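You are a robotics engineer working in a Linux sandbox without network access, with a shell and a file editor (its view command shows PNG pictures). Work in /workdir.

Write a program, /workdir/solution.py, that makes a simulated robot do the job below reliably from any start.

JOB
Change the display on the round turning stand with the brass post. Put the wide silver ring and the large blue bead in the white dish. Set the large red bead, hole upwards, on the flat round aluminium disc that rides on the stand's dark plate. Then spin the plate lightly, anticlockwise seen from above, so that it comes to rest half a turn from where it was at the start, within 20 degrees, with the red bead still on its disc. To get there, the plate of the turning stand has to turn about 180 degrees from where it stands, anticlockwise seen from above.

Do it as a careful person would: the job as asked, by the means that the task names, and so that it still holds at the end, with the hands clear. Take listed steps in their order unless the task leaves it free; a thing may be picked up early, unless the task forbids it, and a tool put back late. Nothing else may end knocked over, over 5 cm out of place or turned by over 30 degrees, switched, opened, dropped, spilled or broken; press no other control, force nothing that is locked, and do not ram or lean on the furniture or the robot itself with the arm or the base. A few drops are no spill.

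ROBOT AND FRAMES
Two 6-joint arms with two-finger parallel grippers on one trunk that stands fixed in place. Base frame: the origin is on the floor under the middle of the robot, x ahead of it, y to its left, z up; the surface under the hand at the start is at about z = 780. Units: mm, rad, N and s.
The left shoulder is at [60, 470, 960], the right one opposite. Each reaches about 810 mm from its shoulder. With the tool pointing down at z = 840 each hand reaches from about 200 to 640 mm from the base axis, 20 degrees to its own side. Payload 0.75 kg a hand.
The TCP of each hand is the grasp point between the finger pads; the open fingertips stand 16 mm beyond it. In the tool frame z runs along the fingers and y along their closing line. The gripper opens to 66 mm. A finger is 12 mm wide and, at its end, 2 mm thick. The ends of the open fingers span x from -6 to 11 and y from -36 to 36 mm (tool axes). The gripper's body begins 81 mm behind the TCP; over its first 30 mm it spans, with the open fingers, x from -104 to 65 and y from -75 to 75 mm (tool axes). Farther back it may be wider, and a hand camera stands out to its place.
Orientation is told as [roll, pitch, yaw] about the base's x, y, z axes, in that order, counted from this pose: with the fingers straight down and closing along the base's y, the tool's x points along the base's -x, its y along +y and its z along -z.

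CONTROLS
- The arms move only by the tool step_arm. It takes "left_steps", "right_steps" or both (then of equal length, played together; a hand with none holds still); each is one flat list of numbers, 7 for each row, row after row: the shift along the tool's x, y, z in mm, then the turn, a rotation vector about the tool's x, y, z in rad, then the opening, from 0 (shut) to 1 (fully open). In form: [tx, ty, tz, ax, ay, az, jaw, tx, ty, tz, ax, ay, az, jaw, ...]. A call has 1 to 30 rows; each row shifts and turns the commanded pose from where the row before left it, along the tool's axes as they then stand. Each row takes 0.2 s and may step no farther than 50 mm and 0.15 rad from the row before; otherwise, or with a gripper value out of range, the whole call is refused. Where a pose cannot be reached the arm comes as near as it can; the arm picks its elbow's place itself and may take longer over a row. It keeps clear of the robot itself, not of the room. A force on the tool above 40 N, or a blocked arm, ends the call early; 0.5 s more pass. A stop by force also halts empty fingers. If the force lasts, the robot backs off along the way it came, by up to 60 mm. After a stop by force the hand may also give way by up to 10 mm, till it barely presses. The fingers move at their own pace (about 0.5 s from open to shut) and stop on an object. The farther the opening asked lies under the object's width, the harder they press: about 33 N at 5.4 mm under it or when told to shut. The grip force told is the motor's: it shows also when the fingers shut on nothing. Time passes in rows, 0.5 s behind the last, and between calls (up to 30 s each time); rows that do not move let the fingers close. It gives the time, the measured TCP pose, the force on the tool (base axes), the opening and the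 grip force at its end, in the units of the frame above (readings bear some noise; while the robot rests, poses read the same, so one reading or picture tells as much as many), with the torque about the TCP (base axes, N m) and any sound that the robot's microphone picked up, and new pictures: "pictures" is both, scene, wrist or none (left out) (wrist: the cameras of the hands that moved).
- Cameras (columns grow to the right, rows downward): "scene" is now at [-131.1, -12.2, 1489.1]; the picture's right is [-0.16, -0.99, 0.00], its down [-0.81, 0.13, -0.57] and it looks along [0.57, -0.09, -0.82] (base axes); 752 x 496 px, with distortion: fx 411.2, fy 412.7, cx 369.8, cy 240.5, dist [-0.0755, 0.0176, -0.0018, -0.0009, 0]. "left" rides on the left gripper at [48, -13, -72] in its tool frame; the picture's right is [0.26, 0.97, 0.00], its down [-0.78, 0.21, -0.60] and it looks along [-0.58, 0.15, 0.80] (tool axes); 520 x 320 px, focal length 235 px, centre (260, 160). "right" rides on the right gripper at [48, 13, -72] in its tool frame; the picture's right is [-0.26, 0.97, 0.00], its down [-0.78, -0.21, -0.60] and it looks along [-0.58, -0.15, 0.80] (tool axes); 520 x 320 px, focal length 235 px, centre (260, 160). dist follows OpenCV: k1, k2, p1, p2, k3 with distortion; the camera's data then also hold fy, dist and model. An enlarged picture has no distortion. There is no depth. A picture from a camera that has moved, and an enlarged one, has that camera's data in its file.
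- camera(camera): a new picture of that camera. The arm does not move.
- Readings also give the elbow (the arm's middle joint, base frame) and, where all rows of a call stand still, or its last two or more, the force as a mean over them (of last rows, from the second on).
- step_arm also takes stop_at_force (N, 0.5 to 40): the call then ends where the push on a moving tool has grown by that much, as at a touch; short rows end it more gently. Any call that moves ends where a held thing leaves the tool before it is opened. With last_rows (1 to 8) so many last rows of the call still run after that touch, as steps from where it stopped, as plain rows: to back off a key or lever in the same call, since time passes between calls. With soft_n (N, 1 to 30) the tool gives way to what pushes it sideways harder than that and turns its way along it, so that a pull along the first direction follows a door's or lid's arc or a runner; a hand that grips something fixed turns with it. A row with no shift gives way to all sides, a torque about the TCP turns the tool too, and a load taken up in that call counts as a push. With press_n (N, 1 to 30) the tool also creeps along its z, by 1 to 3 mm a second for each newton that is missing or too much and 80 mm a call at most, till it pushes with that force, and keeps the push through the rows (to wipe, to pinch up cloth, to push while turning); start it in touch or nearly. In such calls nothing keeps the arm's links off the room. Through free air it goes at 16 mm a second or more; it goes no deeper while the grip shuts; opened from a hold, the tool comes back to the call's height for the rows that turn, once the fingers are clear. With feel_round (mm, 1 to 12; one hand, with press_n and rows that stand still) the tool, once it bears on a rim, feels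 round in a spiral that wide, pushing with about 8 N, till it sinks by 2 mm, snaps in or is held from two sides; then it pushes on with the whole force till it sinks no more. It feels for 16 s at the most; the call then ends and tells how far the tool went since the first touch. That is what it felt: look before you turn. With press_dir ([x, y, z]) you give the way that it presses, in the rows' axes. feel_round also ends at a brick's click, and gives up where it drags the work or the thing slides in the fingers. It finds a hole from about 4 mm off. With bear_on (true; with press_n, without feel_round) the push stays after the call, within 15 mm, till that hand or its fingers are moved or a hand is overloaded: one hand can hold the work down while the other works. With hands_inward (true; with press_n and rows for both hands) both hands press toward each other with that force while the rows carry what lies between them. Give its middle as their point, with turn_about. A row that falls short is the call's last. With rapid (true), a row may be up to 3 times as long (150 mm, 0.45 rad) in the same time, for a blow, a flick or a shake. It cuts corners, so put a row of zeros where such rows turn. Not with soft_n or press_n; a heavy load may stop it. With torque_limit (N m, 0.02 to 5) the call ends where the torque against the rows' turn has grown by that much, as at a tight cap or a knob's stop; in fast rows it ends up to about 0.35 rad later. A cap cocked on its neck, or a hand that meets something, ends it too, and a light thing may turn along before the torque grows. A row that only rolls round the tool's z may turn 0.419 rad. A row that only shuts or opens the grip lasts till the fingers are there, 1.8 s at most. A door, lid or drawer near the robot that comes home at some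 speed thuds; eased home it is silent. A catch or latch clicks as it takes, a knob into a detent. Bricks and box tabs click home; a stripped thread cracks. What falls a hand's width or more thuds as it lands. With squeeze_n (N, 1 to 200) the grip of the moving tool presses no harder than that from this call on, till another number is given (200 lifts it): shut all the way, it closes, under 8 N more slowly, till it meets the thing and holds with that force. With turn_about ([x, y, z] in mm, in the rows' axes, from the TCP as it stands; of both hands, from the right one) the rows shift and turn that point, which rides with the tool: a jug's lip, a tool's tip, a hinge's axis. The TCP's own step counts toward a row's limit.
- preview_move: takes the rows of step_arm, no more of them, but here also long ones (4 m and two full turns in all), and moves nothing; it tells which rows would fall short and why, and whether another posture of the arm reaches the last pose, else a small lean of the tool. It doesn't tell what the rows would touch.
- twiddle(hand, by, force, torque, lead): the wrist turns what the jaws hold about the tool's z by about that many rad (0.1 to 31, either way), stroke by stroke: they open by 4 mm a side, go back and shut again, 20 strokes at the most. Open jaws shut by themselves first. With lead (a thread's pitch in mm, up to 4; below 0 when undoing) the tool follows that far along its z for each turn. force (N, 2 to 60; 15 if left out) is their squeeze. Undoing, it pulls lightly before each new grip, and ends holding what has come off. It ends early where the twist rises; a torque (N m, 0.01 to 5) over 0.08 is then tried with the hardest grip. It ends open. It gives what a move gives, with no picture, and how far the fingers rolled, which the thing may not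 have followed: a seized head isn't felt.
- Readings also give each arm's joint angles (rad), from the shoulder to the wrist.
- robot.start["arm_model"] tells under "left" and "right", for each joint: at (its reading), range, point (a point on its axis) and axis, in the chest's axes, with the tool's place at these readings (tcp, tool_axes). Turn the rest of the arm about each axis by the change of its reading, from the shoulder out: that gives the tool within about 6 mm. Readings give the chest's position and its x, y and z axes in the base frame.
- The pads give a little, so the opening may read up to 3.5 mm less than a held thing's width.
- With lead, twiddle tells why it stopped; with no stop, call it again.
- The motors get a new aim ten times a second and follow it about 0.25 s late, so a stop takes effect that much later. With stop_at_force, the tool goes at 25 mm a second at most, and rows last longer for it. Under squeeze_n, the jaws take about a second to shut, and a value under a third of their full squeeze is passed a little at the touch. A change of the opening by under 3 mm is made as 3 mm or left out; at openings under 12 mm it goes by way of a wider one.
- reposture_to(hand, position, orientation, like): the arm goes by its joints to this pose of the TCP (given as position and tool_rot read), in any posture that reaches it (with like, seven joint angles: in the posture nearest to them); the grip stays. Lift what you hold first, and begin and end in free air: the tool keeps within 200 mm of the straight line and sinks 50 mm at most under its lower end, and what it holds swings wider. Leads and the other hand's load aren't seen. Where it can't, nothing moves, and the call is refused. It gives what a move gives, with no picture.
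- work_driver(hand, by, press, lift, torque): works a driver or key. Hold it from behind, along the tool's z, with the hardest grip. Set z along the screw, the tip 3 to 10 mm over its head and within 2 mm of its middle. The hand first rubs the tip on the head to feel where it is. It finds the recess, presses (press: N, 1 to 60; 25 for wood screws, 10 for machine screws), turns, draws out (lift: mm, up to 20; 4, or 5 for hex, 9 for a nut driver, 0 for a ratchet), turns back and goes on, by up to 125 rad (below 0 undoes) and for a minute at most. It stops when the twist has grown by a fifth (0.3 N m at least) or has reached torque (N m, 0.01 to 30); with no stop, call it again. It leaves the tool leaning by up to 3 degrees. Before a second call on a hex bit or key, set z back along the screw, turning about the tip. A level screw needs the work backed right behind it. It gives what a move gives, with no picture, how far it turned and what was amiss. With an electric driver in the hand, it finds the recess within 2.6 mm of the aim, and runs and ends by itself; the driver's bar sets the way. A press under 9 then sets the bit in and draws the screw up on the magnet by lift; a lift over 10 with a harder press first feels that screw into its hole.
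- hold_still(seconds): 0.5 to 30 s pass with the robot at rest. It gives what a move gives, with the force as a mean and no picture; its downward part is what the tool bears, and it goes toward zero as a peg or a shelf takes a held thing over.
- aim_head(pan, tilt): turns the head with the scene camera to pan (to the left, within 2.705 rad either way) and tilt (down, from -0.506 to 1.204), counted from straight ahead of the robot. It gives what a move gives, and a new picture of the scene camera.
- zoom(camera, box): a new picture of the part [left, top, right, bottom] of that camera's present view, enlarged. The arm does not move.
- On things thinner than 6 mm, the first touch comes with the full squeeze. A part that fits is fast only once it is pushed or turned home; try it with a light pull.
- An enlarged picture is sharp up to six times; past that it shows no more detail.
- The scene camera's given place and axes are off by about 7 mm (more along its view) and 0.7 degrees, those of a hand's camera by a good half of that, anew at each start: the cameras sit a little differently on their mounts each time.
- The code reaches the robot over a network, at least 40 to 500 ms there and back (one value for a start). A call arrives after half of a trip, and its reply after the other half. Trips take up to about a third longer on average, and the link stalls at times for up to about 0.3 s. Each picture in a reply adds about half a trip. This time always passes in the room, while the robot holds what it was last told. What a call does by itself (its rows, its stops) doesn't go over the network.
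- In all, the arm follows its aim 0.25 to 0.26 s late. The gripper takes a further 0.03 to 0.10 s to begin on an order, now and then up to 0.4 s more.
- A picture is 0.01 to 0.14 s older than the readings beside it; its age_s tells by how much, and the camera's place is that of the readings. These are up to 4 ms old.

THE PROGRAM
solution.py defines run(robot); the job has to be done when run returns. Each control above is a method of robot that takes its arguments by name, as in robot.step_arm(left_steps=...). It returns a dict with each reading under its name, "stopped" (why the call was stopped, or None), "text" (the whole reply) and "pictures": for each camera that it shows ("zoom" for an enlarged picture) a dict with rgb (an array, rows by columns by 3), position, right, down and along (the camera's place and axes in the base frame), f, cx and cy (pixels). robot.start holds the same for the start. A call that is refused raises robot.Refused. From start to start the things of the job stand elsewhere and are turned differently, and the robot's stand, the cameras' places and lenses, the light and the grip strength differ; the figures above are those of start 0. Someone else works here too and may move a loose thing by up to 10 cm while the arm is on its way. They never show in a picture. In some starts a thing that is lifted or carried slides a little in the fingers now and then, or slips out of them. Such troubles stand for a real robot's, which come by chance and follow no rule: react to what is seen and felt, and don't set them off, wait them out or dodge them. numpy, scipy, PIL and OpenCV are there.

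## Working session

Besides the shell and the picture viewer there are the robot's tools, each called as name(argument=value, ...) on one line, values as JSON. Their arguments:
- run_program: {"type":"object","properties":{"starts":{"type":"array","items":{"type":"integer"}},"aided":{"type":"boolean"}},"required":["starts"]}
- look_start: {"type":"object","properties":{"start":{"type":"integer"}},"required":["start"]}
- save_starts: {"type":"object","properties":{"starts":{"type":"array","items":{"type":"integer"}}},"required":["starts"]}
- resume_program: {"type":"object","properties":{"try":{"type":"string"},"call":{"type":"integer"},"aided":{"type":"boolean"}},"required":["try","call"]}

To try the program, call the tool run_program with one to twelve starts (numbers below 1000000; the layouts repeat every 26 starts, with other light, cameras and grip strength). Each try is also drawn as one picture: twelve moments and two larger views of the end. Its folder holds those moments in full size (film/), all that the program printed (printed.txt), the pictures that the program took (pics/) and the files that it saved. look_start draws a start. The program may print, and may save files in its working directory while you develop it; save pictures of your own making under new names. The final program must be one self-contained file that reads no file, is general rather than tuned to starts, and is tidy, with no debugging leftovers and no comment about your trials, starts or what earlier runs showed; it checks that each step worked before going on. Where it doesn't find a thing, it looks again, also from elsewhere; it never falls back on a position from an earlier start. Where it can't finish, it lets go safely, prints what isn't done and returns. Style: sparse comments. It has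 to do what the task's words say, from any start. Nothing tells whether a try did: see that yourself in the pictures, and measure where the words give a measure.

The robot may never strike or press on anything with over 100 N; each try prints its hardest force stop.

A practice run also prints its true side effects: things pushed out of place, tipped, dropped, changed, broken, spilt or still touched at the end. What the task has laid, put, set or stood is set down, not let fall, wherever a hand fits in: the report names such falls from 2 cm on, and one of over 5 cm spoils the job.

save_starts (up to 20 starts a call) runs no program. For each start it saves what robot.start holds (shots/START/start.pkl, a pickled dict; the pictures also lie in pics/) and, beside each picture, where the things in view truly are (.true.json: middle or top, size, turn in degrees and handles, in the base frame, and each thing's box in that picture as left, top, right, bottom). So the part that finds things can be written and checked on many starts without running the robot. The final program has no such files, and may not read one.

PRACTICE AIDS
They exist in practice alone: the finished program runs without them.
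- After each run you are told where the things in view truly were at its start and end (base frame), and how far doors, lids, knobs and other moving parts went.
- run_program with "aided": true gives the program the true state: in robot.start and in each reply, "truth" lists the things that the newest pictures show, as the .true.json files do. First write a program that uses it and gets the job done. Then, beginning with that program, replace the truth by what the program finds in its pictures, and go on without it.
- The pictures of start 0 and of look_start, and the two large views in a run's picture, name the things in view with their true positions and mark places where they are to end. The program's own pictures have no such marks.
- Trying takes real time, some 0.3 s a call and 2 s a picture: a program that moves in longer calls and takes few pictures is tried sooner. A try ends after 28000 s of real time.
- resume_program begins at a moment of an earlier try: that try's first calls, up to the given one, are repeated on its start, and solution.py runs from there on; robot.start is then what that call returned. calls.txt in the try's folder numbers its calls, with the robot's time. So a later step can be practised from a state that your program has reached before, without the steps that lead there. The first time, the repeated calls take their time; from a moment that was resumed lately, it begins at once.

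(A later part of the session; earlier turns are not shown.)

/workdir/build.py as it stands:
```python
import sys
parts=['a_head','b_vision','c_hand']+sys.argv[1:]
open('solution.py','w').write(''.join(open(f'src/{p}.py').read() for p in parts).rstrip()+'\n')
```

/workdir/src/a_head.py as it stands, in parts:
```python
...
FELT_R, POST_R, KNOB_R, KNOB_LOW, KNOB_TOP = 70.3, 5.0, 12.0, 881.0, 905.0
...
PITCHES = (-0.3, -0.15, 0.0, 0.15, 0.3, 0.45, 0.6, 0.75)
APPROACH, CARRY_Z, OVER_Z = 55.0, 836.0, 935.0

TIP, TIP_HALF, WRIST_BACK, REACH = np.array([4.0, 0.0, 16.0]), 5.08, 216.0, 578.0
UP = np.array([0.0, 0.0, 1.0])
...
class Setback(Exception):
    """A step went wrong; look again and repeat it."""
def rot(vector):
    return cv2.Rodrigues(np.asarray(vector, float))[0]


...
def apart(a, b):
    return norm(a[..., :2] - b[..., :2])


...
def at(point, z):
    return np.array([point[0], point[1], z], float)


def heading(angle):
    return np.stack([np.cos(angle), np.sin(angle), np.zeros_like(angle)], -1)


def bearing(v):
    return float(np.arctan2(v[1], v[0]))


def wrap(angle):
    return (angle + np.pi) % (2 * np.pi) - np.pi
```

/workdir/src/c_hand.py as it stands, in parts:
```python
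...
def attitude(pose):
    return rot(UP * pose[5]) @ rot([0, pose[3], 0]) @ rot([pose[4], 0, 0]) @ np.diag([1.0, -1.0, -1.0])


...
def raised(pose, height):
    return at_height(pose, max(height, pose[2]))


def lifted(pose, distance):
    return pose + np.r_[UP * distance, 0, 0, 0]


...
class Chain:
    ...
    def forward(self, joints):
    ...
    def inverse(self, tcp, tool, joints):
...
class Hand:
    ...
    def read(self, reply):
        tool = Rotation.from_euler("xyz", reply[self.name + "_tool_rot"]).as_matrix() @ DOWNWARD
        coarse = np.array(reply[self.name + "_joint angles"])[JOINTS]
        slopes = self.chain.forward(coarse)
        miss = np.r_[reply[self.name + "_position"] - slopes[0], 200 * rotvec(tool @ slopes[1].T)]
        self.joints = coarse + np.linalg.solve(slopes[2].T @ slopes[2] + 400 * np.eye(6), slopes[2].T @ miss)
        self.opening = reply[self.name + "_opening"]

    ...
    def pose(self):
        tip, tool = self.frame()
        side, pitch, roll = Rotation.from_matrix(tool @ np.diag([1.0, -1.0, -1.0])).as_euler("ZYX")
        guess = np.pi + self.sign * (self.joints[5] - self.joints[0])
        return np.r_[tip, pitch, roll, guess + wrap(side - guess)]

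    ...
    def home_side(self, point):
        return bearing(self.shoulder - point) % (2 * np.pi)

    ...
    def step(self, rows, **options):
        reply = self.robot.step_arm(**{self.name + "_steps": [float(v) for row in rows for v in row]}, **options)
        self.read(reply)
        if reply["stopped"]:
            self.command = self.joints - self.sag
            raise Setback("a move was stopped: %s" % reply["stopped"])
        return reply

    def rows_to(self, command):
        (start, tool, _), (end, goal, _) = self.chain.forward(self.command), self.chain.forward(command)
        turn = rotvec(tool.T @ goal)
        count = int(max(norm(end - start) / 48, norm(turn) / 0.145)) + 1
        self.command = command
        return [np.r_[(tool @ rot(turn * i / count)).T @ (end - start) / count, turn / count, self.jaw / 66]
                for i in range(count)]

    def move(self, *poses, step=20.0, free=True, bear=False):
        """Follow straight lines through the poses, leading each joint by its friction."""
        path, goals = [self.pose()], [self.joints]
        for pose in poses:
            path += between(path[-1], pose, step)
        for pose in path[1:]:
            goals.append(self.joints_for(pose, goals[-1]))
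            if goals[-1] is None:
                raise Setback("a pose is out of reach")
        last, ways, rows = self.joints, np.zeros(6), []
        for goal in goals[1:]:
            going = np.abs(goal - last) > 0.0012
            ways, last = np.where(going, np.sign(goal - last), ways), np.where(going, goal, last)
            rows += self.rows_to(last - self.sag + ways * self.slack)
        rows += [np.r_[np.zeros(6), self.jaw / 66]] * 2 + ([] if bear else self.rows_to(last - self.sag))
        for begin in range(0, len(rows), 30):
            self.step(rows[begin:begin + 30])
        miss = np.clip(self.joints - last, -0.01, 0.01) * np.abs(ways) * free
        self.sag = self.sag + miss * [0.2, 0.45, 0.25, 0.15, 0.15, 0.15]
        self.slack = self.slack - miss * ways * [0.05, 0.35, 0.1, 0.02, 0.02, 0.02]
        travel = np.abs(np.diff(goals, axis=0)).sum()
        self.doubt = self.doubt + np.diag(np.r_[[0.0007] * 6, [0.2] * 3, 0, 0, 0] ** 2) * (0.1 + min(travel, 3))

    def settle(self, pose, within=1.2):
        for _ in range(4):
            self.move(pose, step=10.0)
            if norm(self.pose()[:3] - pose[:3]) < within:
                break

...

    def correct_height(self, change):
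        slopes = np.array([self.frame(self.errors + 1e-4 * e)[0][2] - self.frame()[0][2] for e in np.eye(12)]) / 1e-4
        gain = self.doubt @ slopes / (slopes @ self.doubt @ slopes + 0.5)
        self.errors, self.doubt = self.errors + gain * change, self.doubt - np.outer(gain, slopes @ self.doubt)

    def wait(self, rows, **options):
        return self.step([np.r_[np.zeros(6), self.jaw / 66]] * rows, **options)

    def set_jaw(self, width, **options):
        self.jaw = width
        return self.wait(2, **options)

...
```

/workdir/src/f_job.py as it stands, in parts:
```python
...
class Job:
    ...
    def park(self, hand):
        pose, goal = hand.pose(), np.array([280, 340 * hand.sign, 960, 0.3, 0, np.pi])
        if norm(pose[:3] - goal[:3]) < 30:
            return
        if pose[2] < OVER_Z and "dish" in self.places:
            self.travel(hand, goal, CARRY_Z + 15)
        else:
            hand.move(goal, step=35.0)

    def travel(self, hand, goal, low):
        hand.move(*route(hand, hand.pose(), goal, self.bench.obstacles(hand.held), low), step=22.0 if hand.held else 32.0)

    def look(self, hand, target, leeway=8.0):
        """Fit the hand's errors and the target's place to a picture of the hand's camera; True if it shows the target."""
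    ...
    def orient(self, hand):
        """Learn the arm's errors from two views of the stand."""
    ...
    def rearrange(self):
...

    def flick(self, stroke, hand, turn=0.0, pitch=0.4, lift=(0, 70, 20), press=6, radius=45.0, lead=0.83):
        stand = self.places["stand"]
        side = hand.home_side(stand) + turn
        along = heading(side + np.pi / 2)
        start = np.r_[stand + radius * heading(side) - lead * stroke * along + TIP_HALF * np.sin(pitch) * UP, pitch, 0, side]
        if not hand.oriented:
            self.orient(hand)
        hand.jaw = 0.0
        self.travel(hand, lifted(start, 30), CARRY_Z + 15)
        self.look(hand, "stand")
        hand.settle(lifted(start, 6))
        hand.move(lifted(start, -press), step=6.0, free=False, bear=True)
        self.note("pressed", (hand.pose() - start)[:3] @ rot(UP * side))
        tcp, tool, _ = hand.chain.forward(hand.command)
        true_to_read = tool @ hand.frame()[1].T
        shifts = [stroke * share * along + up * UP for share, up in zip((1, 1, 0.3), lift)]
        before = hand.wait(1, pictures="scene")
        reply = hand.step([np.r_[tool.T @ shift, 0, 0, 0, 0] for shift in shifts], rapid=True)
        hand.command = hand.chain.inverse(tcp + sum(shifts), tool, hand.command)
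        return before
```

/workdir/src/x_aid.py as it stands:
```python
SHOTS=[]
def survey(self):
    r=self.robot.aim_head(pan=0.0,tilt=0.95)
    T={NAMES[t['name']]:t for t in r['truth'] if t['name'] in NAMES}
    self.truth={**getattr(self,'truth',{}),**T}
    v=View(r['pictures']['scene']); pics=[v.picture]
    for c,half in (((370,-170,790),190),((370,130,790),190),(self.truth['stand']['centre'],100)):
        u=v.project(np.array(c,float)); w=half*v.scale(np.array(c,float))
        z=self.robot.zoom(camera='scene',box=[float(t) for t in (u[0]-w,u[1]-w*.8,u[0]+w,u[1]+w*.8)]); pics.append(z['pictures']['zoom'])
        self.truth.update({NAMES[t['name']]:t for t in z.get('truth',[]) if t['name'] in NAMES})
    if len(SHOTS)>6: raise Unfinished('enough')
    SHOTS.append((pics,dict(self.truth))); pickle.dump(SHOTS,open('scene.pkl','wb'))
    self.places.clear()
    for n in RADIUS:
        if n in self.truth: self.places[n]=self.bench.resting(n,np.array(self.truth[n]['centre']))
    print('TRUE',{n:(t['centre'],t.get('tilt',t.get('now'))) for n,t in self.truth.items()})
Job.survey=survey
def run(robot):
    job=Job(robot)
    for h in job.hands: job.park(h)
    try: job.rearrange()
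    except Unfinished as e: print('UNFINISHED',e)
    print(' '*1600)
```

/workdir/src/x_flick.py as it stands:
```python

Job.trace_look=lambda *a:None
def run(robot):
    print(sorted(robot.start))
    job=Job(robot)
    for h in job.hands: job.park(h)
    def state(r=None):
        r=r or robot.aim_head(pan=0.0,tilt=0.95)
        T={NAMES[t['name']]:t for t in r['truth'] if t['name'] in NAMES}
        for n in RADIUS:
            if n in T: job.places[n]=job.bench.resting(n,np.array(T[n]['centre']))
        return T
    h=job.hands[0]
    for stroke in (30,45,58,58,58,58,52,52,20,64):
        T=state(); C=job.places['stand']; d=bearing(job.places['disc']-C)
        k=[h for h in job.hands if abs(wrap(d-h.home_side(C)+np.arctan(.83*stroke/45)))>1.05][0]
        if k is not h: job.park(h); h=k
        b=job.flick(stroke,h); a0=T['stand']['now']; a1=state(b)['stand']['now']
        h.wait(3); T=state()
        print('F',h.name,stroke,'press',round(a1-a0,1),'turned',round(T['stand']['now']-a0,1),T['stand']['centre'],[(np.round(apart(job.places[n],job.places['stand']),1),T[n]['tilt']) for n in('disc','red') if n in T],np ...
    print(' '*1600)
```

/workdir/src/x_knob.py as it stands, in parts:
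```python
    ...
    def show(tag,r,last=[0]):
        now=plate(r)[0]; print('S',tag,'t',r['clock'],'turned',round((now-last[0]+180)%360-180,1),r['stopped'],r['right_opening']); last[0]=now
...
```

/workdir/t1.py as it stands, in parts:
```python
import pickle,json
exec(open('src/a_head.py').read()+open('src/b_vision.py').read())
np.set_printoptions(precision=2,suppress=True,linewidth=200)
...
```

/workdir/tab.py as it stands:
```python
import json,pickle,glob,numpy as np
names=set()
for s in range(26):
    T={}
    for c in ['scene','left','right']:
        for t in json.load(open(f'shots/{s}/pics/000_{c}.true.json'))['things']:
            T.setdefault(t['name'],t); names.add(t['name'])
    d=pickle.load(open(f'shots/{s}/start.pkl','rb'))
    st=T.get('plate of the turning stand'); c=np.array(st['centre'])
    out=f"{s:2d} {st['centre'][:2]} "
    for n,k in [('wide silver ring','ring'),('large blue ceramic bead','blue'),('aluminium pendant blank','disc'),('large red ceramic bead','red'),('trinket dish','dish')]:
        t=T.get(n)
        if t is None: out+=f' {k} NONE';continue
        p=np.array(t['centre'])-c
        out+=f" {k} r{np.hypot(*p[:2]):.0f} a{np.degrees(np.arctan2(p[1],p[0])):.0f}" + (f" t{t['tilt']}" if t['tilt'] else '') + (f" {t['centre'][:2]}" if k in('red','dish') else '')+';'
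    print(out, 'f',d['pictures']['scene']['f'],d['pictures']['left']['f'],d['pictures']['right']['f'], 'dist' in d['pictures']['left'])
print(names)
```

View /workdir/runs/013_start0/film.png

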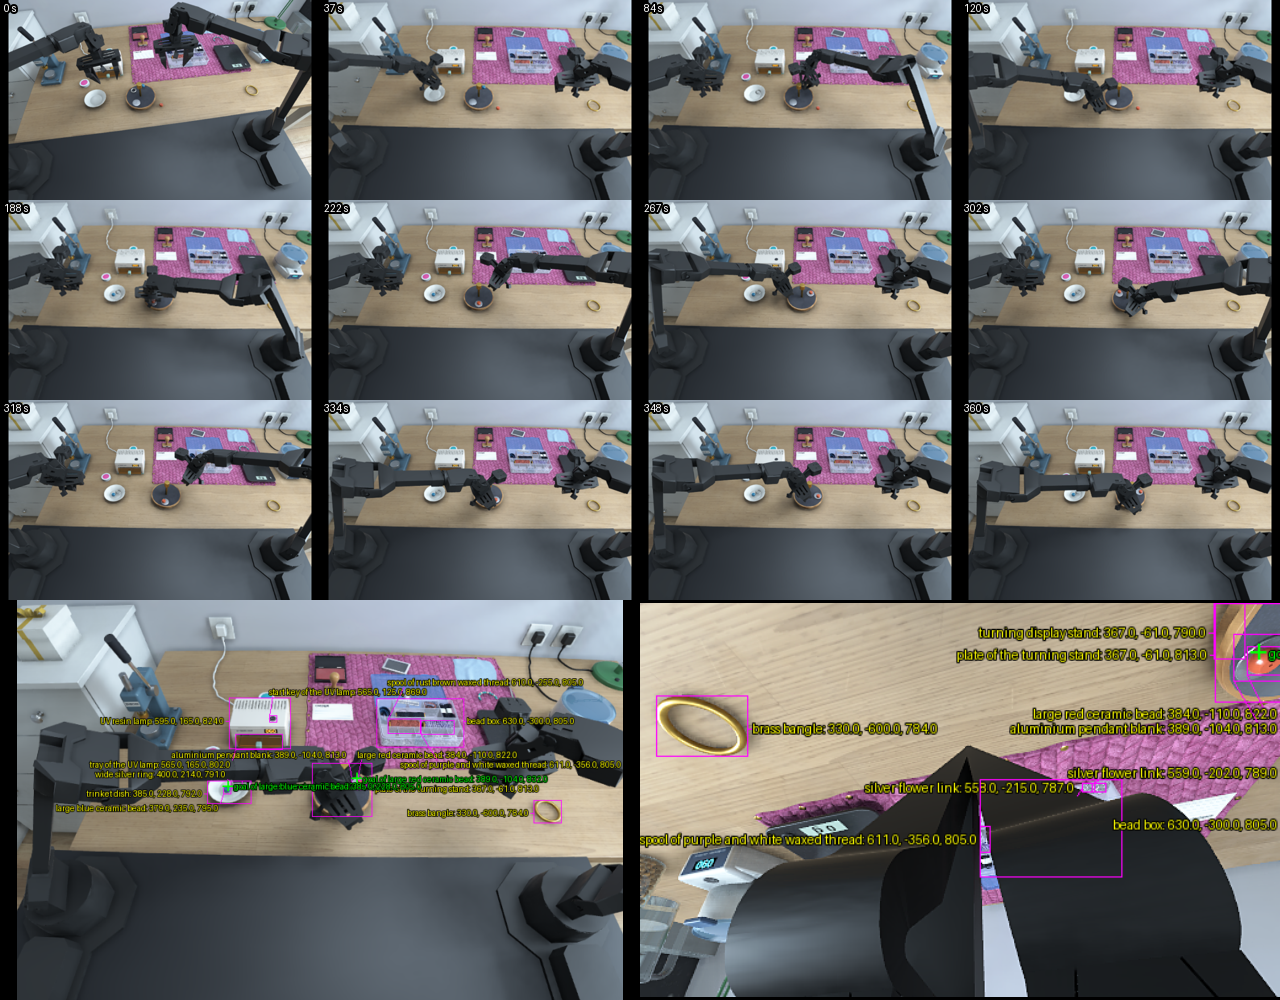

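```bash
cd /workdir; python - <<'EOF'
s=open('src/f_job.py').read()
a=s.index('    def flick(')
s=s[:a]+'''    def flick(self, sweeps, hand, lift, turn=0.0, pitch=0.3, press=4, radius=56.0, grow=0.15, first=None):
        stand = self.places["stand"]
        side = hand.home_side(stand) + turn
        angles = side + first + np.r_[0, np.cumsum(sweeps)]
        radii = radius * (1 + grow * np.r_[0, sweeps] ** 2)
        path = stand + radii[:, None] * heading(angles) - TIP_HALF * np.cos(pitch) * heading(side) + np.r_[0, lift][:, None] * UP
        start = np.r_[path[0] + TIP_HALF * np.sin(pitch) * UP, pitch, 0, side]
        if not hand.oriented:
            self.orient(hand)
        hand.jaw = 0.0
        self.travel(hand, lifted(start, 30), CARRY_Z + 15)
        self.look(hand, "stand")
        hand.settle(lifted(start, 6))
        hand.move(lifted(start, -press), step=6.0, free=False, bear=True)
        self.note("pressed", (hand.pose() - start)[:3] @ rot(UP * side))
        tcp, tool, _ = hand.chain.forward(hand.command)
        shifts = np.diff(path, axis=0)
        before = hand.wait(1, pictures="scene")
        reply = hand.step([np.r_[tool.T @ shift, 0, 0, 0, 0] for shift in shifts], rapid=True, pictures="scene")
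        hand.command = hand.chain.inverse(tcp + sum(shifts), tool, hand.command)
        return before, reply

'''
open('src/f_job.py','w').write(s)
s=open('src/x_flick.py').read()
a=s.index('    h=job.hands[0]')
s=s[:a].replace("    print(sorted(robot.start))\n","")+'''    h=job.hands[0]
    for w in (20,35,50,65,20,35,50,65):
        w=np.radians(w); first=-1.1*w
        T=state(); C=job.places['stand']; d=bearing(job.places['disc']-C)
        k=[h for h in job.hands if abs(wrap(d-h.home_side(C)-first))>.9][0]
        if k is not h: job.park(h); h=k
        b,e=job.flick([w,w,w],h,[0,0,80],first=first); a0=T['stand']['now']; a1=state(b)['stand']['now']; a2=state(e)['stand']['now']
        h.wait(3); T=state()
        print('F',h.name,round(np.degrees(w)),'press',round(a1-a0,1),'at reply',round(a2-a1,1),'turned',round(T['stand']['now']-a1,1),T['stand']['centre'],[(float(np.round(apart(job.places[n],job.places['stand']),1)),T[n]['tilt']) for n in('disc','red') if n in T],np.round(apart(job.places['red'],job.places['disc']),1))
'''
open('src/x_flick.py','w').write(s)
EOF
python build.py d_bench e_plan f_job x_dbg x_flick
```

```text
(no output)
```

resume_program(try="012_start0", call=128, aided=true)

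```text
start 0: the program crashed; ended at 258 s after 41 calls; force stops 1, the hardest at 40 N; side effects: none; picture: runs/014_start0/film.png
truly, at the start (base frame, mm): wide silver ring middle [397.0, 33.0, 815.0], turned 145.0 degrees; trinket dish middle [385.0, 229.0, 792.0], turned -16.0 degrees; large blue ceramic bead middle [416.0, -17.0, 819.0], turned -19.0 degrees; large red ceramic bead middle [308.0, -96.0, 787.0], turned 121.0 degrees; aluminium pendant blank middle [321.0, 24.0, 813.0], turned 33.0 degrees; plate of the turning stand middle [360.0, 0.0, 813.0], turned to -0.0 degrees (shut 0.0, open 360.0); turning display stand middle [360.0, 0.0, 790.0], turned -90.0 degrees; start key of the UV lamp middle [565.0, 125.0, 869.0], slid to -0.0 (shut 0.0, open 2.0); tray of the UV lamp middle [565.0, 165.0, 802.0], slid to 0.0 (shut 0.0, open 92.0); UV resin lamp middle [595.0, 165.0, 824.0], turned -90.0 degrees; mould of pink resin gel middle [505.0, 300.0, 788.0], turned -90.0 degrees; silver flower link middle [559.0, -202.0, 789.0], turned -114.0 degrees; silver flower link middle [558.0, -215.0, 787.0], turned -48.0 degrees; spool of rust brown waxed thread middle [610.0, -255.0, 805.0], turned -90.0 degrees; bead box middle [630.0, -300.0, 805.0], turned -90.0 degrees; lever of the embossing press middle [577.0, 452.0, 1015.0], turned to -0.0 degrees (shut 0.0, open 76.0)
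truly, at the end (base frame, mm): wide silver ring middle [400.0, 214.0, 791.0], turned -156.0 degrees; trinket dish middle [385.0, 228.0, 792.0], turned -17.0 degrees; large blue ceramic bead middle [379.0, 235.0, 795.0], turned -51.0 degrees; large red ceramic bead middle [372.0, -48.0, 822.0], turned -138.0 degrees; aluminium pendant blank middle [371.0, -46.0, 813.0], turned 168.0 degrees; plate of the turning stand middle [360.0, -2.0, 813.0], turned to 135.2 degrees (shut 0.0, open 360.0); turning display stand middle [360.0, -2.0, 790.0], turned -90.0 degrees; start key of the UV lamp middle [565.0, 125.0, 869.0], slid to -0.0 (shut 0.0, open 2.0); tray of the UV lamp middle [565.0, 165.0, 802.0], slid to 0.0 (shut 0.0, open 92.0); UV resin lamp middle [595.0, 165.0, 824.0], turned -90.0 degrees; mould of pink resin gel middle [505.0, 300.0, 788.0], turned -90.0 degrees; brass bangle middle [330.0, -600.0, 784.0], turned -90.0 degrees; silver flower link middle [559.0, -202.0, 789.0], turned -114.0 degrees; silver flower link middle [558.0, -215.0, 787.0], turned -48.0 degrees; order card middle [695.0, -45.0, 784.0], turned -90.0 degrees; spool of purple and white waxed thread middle [611.0, -356.0, 805.0], turned -90.0 degrees
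truly, parts that move: plate of the turning stand turns from 0 (shut) to 360 (open) degrees: -0 at the start, -9.9 to 135.9 on the way, 135.2 at the end; start key of the UV lamp slides from 0 (shut) to 2 (open) mm: -0 at the start, -0 to -0 on the way, -0 at the end; tray of the UV lamp slides from 0 (shut) to 92 (open) mm: 0 at the start, 0 to 0 on the way, 0 at the end; lever of the embossing press turns from 0 (shut) to 76 (open) degrees: -0 at the start, -0 to -0 on the way, -0 at the end; ram of the press slides from 0 (shut) to 40 (open) mm: -0 at the start, -0 to -0 on the way, -0 at the end
* pressed [-1.7  -1.25  0.62]
F right 20 press -2.2 at reply 36.8 turned 36.8 [360.0, 0.0, 813.0] [(46.1, 0), (48.1, 0)] 2.0
* pressed [-2.18 -3.04  1.95]
F left 35 press -1.8 at reply 72.4 turned 72.4 [360.0, -1.0, 813.0] [(45.7, 0), (47.5, 0)] 2.0
* pressed [-2.53 -2.64  1.93]
Traceback (most recent call last):
  File "solution.py", line 860, in run
    b,e=job.flick([w,w,w],h,[0,0,80],first=first); a0=T['stand']['now']; a1=state(b)['stand']['now']; a2=state(e)['stand']['now']
        ~~~~~~~~~^^^^^^^^^^^^^^^^^^^^^^^^^^^^^^^^
  File "solution.py", line 824, in flick
    reply = hand.step([np.r_[tool.T @ shift, 0, 0, 0, 0] for shift in shifts], rapid=True, pictures="scene")
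  File "solution.py", line 399, in step
    raise Setback("a move was stopped: %s" % reply["stopped"])
<run_path>.Setback: a move was stopped: stopped in row 3 (left hand): the force on the tool passed its limit at 40 N (the readings are from after the stop); the commanded pose is now the measured one
```

```bash
cd /workdir; python - <<'EOF'
s=open('src/f_job.py').read()
s=s.replace("grow=0.15, first=None):","grow=0.15, first=None, air=False):")
s=s.replace("        hand.move(lifted(start, -press), step=6.0, free=False, bear=True)\n","        hand.move(lifted(start, 18 if air else -press), step=6.0, free=False, bear=True)\n")
s=s.replace('''        self.note("pressed", (hand.pose() - start)[:3] @ rot(UP * side))\n''','')
open('src/f_job.py','w').write(s)
s=open('src/x_flick.py').read()
a=s.index('    h=job.hands[0]')
s=s[:a]+'''    h=job.hands[0]
    for air,w,lift in ((1,50,[0,0,80]),(1,65,[0,0,80]),(1,65,[0,0,40]),(0,50,[0,0,40]),(0,50,[0,0,40]),(0,60,[0,0,40]),(0,60,[0,0,40]),(0,65,[0,0,40]),(0,65,[0,0,40])):
        w=np.radians(w); first=-1.0*w
        T=state(); C=job.places['stand']; d=bearing(job.places['disc']-C)
        k=[h for h in job.hands if air or abs(wrap(d-h.home_side(C)-first))>.9][0]
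        if k is not h: job.park(h); h=k
        a0=T['stand']['now']
        try:
            b,e=job.flick([w,w,w*.8],h,lift,first=first,air=air); a1=state(b)['stand']['now']; a2=state(e)['stand']['now']
        except Setback as err:
            print(str(err)[:60]); a1=a2=a0; h.move(lifted(h.pose(),30))
        h.wait(3); T=state()
        print('F',air,h.name,round(np.degrees(w)),lift,'press',round(a1-a0,1),'at reply',round(a2-a1,1),'turned',round(T['stand']['now']-a1,1),T['stand']['centre'][:2],np.round(apart(job.places['red'],job.places['disc']),1))
'''
open('src/x_flick.py','w').write(s)
EOF
python build.py d_bench e_plan f_job x_dbg x_flick
```

```text
(no output)
```

resume_program(try="012_start0", call=128, aided=true)

```text
start 0: the program ran to its end; ended at 345 s after 100 calls; force stops 0; side effects: focal bead red tipped; picture: runs/015_start0/film.png
truly, at the start (base frame, mm): wide silver ring middle [397.0, 33.0, 815.0], turned 145.0 degrees; trinket dish middle [385.0, 229.0, 792.0], turned -16.0 degrees; large blue ceramic bead middle [416.0, -17.0, 819.0], turned -19.0 degrees; large red ceramic bead middle [308.0, -96.0, 787.0], turned 121.0 degrees; aluminium pendant blank middle [321.0, 24.0, 813.0], turned 33.0 degrees; plate of the turning stand middle [360.0, 0.0, 813.0], turned to -0.0 degrees (shut 0.0, open 360.0); turning display stand middle [360.0, 0.0, 790.0], turned -90.0 degrees; start key of the UV lamp middle [565.0, 125.0, 869.0], slid to -0.0 (shut 0.0, open 2.0); tray of the UV lamp middle [565.0, 165.0, 802.0], slid to 0.0 (shut 0.0, open 92.0); UV resin lamp middle [595.0, 165.0, 824.0], turned -90.0 degrees; mould of pink resin gel middle [505.0, 300.0, 788.0], turned -90.0 degrees; silver flower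 link middle [559.0, -202.0, 789.0], turned -114.0 degrees; silver flower link middle [558.0, -215.0, 787.0], turned -48.0 degrees; spool of rust brown waxed thread middle [610.0, -255.0, 805.0], turned -90.0 degrees; bead box middle [630.0, -300.0, 805.0], turned -90.0 degrees; lever of the embossing press middle [577.0, 452.0, 1015.0], turned to -0.0 degrees (shut 0.0, open 76.0)
truly, at the end (base frame, mm): wide silver ring middle [400.0, 214.0, 791.0], turned -156.0 degrees; trinket dish middle [385.0, 228.0, 792.0], turned -17.0 degrees; large blue ceramic bead middle [379.0, 235.0, 795.0], turned -51.0 degrees; large red ceramic bead middle [455.0, -159.0, 789.0], turned -76.0 degrees; aluminium pendant blank middle [313.0, -30.0, 813.0], turned 78.0 degrees; plate of the turning stand middle [362.0, -22.0, 813.0], turned to 767.7 degrees (shut 0.0, open 360.0); turning display stand middle [362.0, -22.0, 790.0], turned -91.0 degrees; start key of the UV lamp middle [565.0, 125.0, 869.0], slid to -0.0 (shut 0.0, open 2.0); tray of the UV lamp middle [565.0, 165.0, 802.0], slid to 0.0 (shut 0.0, open 92.0); UV resin lamp middle [595.0, 165.0, 824.0], turned -90.0 degrees; silver moon charm middle [557.0, -253.0, 787.0], turned -40.0 degrees; order card middle [695.0, -45.0, 784.0], turned -90.0 degrees; silver moon charm middle [569.0, -260.0, 790.0], turned -125.0 degrees; silver moon charm middle [570.0, -261.0, 788.0], turned 28.0 degrees; silver moon charm middle [561.0, -269.0, 787.0], turned 50.0 degrees; peacock blue pearl middle [554.0, -284.0, 788.0], turned -162.0 degrees
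truly, parts that move: plate of the turning stand turns from 0 (shut) to 360 (open) degrees: -0 at the start, -7.7 to 767.7 on the way, 767.7 at the end; start key of the UV lamp slides from 0 (shut) to 2 (open) mm: -0 at the start, -0 to -0 on the way, -0 at the end; tray of the UV lamp slides from 0 (shut) to 92 (open) mm: 0 at the start, 0 to 0 on the way, 0 at the end; lever of the embossing press turns from 0 (shut) to 76 (open) degrees: -0 at the start, -0 to -0 on the way, -0 at the end; ram of the press slides from 0 (shut) to 40 (open) mm: -0 at the start, -0 to -0 on the way, -0 at the end
F 1 left 50 [0, 0, 80] press 0.0 at reply 3.8 turned 3.8 [360.0, 0.0] 22.8
F 1 left 65 [0, 0, 80] press 0.0 at reply 0.0 turned 0.0 [360.0, 0.0] 22.8
F 1 left 65 [0, 0, 40] press 0.0 at reply 0.0 turned 0.0 [360.0, 0.0] 22.8
F 0 left 50 [0, 0, 40] press -1.1 at reply 113.6 turned 113.6 [360.0, -1.0] 23.3
F 0 left 50 [0, 0, 40] press -1.4 at reply 115.1 turned 115.1 [360.0, -3.0] 24.2
F 0 left 60 [0, 0, 40] press -2.4 at reply 139.7 turned 139.7 [360.0, -6.0] 34.1
F 0 left 60 [0, 0, 40] press -1.8 at reply 135.1 turned 135.1 [361.0, -13.0] 133.1
F 0 left 65 [0, 0, 40] press -2.1 at reply 141.3 turned 141.3 [361.0, -23.0] 188.6
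F 0 right 65 [0, 0, 40] press -2.2 at reply 137.8 turned 137.8 [362.0, -22.0] 191.8
```

```bash
cd /workdir; python - <<'EOF'
s=open('src/x_flick.py').read()
a=s.index('    h=job.hands[0]')
s=s[:a]+'''    h=job.hands[1]; T=state(); job.orient(h); h.jaw=0
    for stroke,dep in ((20,2),(40,2),(60,2),(80,2),(80,4),(100,2),(100,4),(120,2),(120,4)):
        T=state(); C=job.places['stand']; side=h.home_side(C); along=heading(side+np.pi/2); a0=T['stand']['now']
        run_up=max(1.6*stroke,50); n=int(np.ceil((run_up+45)/stroke))
        mid=np.r_[at(C+(75-dep+4.7)*heading(side),803),0.37,0,side]
        h.move(raised(h.pose(),850),raised(mid,850)); job.look(h,'stand')
        start=mid-np.r_[run_up*along,0,0,0]
        h.move(raised(start,850)); h.settle(start)
        tcp,tool,_=h.chain.forward(h.command)
        r=h.step([np.r_[tool.T@along*stroke,0,0,0,0]]*n,rapid=True,pictures='scene'); h.command=h.chain.inverse(tcp+along*stroke*n,tool,h.command)
        a1=state(r)['stand']['now']; e=(h.pose()-mid)[:3]@rot(UP*side); h.wait(3); T=state()
        print('F',stroke,dep,'end',e,'at reply',round(a1-a0,1),'turned',round(T['stand']['now']-a0,1),T['stand']['centre'][:2],np.round(apart(job.places['red'],job.places['disc']),1))
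'''
open('src/x_rim.py','w').write(s)
EOF
python build.py d_bench e_plan f_job x_dbg x_rim
```

```text
(no output)
```

resume_program(try="012_start0", call=128, aided=true)

```text
start 0: the program ran to its end; ended at 337 s after 93 calls; force stops 0; side effects: none; picture: runs/016_start0/film.png
truly, at the start (base frame, mm): wide silver ring middle [397.0, 33.0, 815.0], turned 145.0 degrees; trinket dish middle [385.0, 229.0, 792.0], turned -16.0 degrees; large blue ceramic bead middle [416.0, -17.0, 819.0], turned -19.0 degrees; large red ceramic bead middle [308.0, -96.0, 787.0], turned 121.0 degrees; aluminium pendant blank middle [321.0, 24.0, 813.0], turned 33.0 degrees; plate of the turning stand middle [360.0, 0.0, 813.0], turned to -0.0 degrees (shut 0.0, open 360.0); turning display stand middle [360.0, 0.0, 790.0], turned -90.0 degrees; start key of the UV lamp middle [565.0, 125.0, 869.0], slid to -0.0 (shut 0.0, open 2.0); tray of the UV lamp middle [565.0, 165.0, 802.0], slid to 0.0 (shut 0.0, open 92.0); UV resin lamp middle [595.0, 165.0, 824.0], turned -90.0 degrees; mould of pink resin gel middle [505.0, 300.0, 788.0], turned -90.0 degrees; silver flower link middle [559.0, -202.0, 789.0], turned -114.0 degrees; silver flower link middle [558.0, -215.0, 787.0], turned -48.0 degrees; spool of rust brown waxed thread middle [610.0, -255.0, 805.0], turned -90.0 degrees; bead box middle [630.0, -300.0, 805.0], turned -90.0 degrees; lever of the embossing press middle [577.0, 452.0, 1015.0], turned to -0.0 degrees (shut 0.0, open 76.0)
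truly, at the end (base frame, mm): wide silver ring middle [400.0, 214.0, 791.0], turned -156.0 degrees; trinket dish middle [385.0, 228.0, 792.0], turned -17.0 degrees; large blue ceramic bead middle [379.0, 235.0, 795.0], turned -51.0 degrees; large red ceramic bead middle [425.0, -19.0, 822.0], turned -84.0 degrees; aluminium pendant blank middle [426.0, -8.0, 813.0], turned -131.0 degrees; plate of the turning stand middle [380.0, 15.0, 813.0], turned to 216.5 degrees (shut 0.0, open 360.0); turning display stand middle [380.0, 15.0, 790.0], turned -88.0 degrees; mould of pink resin gel middle [505.0, 300.0, 788.0], turned -90.0 degrees; lever of the embossing press middle [577.0, 452.0, 1015.0], turned to -0.0 degrees (shut 0.0, open 76.0); ram of the press middle [575.0, 490.0, 927.0], slid to -0.0 (shut 0.0, open 40.0); start key of the UV lamp middle [565.0, 125.0, 869.0], slid to -0.0 (shut 0.0, open 2.0); tray of the UV lamp middle [565.0, 165.0, 802.0], slid to 0.0 (shut 0.0, open 92.0); UV resin lamp middle [595.0, 165.0, 824.0], turned -90.0 degrees; silver moon charm middle [557.0, -253.0, 787.0], turned -40.0 degrees; peacock blue pearl middle [554.0, -284.0, 788.0], turned -162.0 degrees; peacock blue pearl middle [553.0, -290.0, 788.0], turned 118.0 degrees
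truly, parts that move: plate of the turning stand turns from 0 (shut) to 360 (open) degrees: -0 at the start, -7.7 to 216.5 on the way, 216.5 at the end; start key of the UV lamp slides from 0 (shut) to 2 (open) mm: -0 at the start, -0 to -0 on the way, -0 at the end; tray of the UV lamp slides from 0 (shut) to 92 (open) mm: 0 at the start, 0 to 0 on the way, 0 at the end; lever of the embossing press turns from 0 (shut) to 76 (open) degrees: -0 at the start, -0 to -0 on the way, -0 at the end; ram of the press slides from 0 (shut) to 40 (open) mm: -0 at the start, -0 to -0 on the way, -0 at the end
F 20 2 end [ 0.87 43.65 -1.22] at reply 23.3 turned 23.3 [363.0, 3.0] 2.0
F 40 2 end [ 1.57 49.49 -1.38] at reply 6.1 turned 6.1 [367.0, 6.0] 2.0
F 60 2 end [ 0.57 73.56 -2.09] at reply 41.6 turned 41.6 [370.0, 9.0] 3.2
F 80 2 end [-1.01 97.88  4.63] at reply 47.3 turned 47.3 [374.0, 11.0] 4.5
F 80 4 end [-0.29 99.5   4.69] at reply 56.9 turned 56.9 [378.0, 14.0] 7.2
F 100 2 end [  1.29 129.47   2.39] at reply 49.0 turned 49.0 [380.0, 15.0] 11.0
F 100 4 end [  9.96 134.54   5.98] at reply 0.0 turned 0.0 [380.0, 15.0] 11.0
F 120 2 end [19.98 59.59 17.18] at reply 0.0 turned 0.0 [380.0, 15.0] 11.0
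F 120 4 end [169.88 -39.58 149.07] at reply 0.0 turned 0.0 [380.0, 15.0] 11.0
```

```bash
cd /workdir; python tab.py | cut -d' ' -f1-5 | awk '{print $2,$3,$4}' | sed 's/ring//' | sort | uniq -c | head; python - <<'EOF'
s=open('src/f_job.py').read()
a=s.index('    def flick(')
s=s[:a]+'''    def spin(self, angle):
        """Twirl the knob and let go while it turns, so that the plate runs out by itself."""
        hand = min(self.hands, key=lambda h: apart(h.shoulder, self.places["stand"]) - 10 * h.oriented)
        way, sweep = np.sign(angle), abs(angle) + EARLY_RELEASE
        home = hand.home_side(self.places["stand"])
        side = home - way * sweep / 2
        lean = np.clip((apart(hand.shoulder + hand.errors[6:9], self.places["stand"]) - 560) / WRIST_BACK, 0, 0.09)

        def over(height, extra=0.0):
            pose = np.r_[at(self.places["stand"], height), (lean + extra) * np.cos(home - side),
                         (lean + extra) * np.sin(side - home), side]
            return pose + np.r_[TIP[0] * attitude(pose)[:, 0], 0, 0, 0]

        if not hand.oriented:
            self.orient(hand)
        hand.jaw = 46.0
        hand.move(over(OVER_Z, 0.15), step=32.0)
        if not self.look(hand, "stand"):
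            raise Setback("the stand is not where it was")
        hand.settle(over(KNOB_TOP + 8, 0.03), 2.0)
        self.look(hand, "stand", 4.0)
        hand.settle(over(KNOB_TOP - 14))
        hand.set_jaw(0.0, squeeze_n=10)
        self.note("knob", hand.opening, (hand.pose() - over(KNOB_TOP - 14))[:3])
        if abs(hand.opening - 2 * KNOB_R) > 3:
            raise Setback("the fingers missed the knob")
        rolls = [sweep % TWIRL] + [TWIRL] * int(sweep // TWIRL)
        hand.jaw = 46.0
        hand.roll([(way * r, 0.0) for r in rolls] + [(way * min(0.2, sweep / 4), hand.jaw), (0.0, hand.jaw)])
        clear = hand.pose()
        hand.move(np.r_[at(clear, OVER_Z), clear[3:5] + 0.15 * np.array([np.cos(home - clear[5]), np.sin(clear[5] - home)]), clear[5]], step=10.0)
        self.park(hand)

'''
s=s.replace('''        if pose[2] < OVER_Z and "dish" in self.places:''','''        if pose[2] < OVER_Z - 10 and "dish" in self.places:''')
open('src/f_job.py','w').write(s)
s=open('src/a_head.py').read()
s=s.replace("APPROACH, CARRY_Z, OVER_Z = 55.0, 836.0, 935.0\n","APPROACH, CARRY_Z, OVER_Z = 55.0, 836.0, 935.0\nTWIRL, EARLY_RELEASE = 0.449, 0.12\n")
open('src/a_head.py','w').write(s)
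s=open('src/c_hand.py').read()
s=s.replace('''    def correct_height(''','''    def roll(self, turns):
        """Quick turns of the wrist, each (angle anticlockwise from above, opening)."""
        self.step([[0, 0, 0, 0, 0, -angle, width / 66] for angle, width in turns], rapid=True)
        self.command = self.command + np.r_[np.zeros(5), self.sign * sum(angle for angle, _ in turns)]

    def correct_height(''')
s=s.replace('''        miss = np.clip(self.joints - last, -0.01, 0.01) * np.abs(ways) * free
''','''        if np.abs(self.joints - last).max() > 0.035: print("BIG MISS", self.joints - last, free)
        miss = np.clip(self.joints - last, -0.01, 0.01) * np.abs(ways) * free
''').replace(", free=True, bear=False):",", free=True):").replace("([] if bear else self.rows_to(last - self.sag))","self.rows_to(last - self.sag)")
open('src/c_hand.py','w').write(s)
s=open('src/x_aid.py').read()
s=s.replace("    try: job.rearrange()\n","""    try:
        job.rearrange()
        job.spin(np.pi-np.radians(job.truth['stand']['now'])); job.survey()
""").replace("except Unfinished as e","except (Unfinished,Setback) as e").replace("len(SHOTS)>6","len(SHOTS)>8")
s=s.replace("print('TRUE',{n:(t['centre'],t.get('tilt',t.get('now'))) for n,t in self.truth.items()})","print('TRUE',*[f\"{n} {np.array(t['centre']).astype(int)} {t.get('tilt',t.get('now'))};\" for n,t in self.truth.items()])")
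open('src/x_aid.py','w').write(s)
EOF
python build.py d_bench e_plan f_job x_dbg x_aid
cat > show.sh <<'EOF'
#!/bin/bash
# usage: show.sh NNN [pattern]
for d in runs/$1_start*; do echo "== $d"; grep -E "${2:-^(\*|TRUE|Try|UNF|BIG|Trace|Not|Done|  File|[A-Za-z]*Error)}" $d/printed.txt | sed 's/  */ /g' | cut -c1-${3:-200}; done
EOF
chmod +x show.sh
```

```text
      3 [360.0, -100.0] 
      9 [360.0, -50.0] 
      9 [360.0, 0.0] 
      2 [410.0, -50.0] 
      3 [410.0, 0.0] 
      1 red ceramic bead',
```

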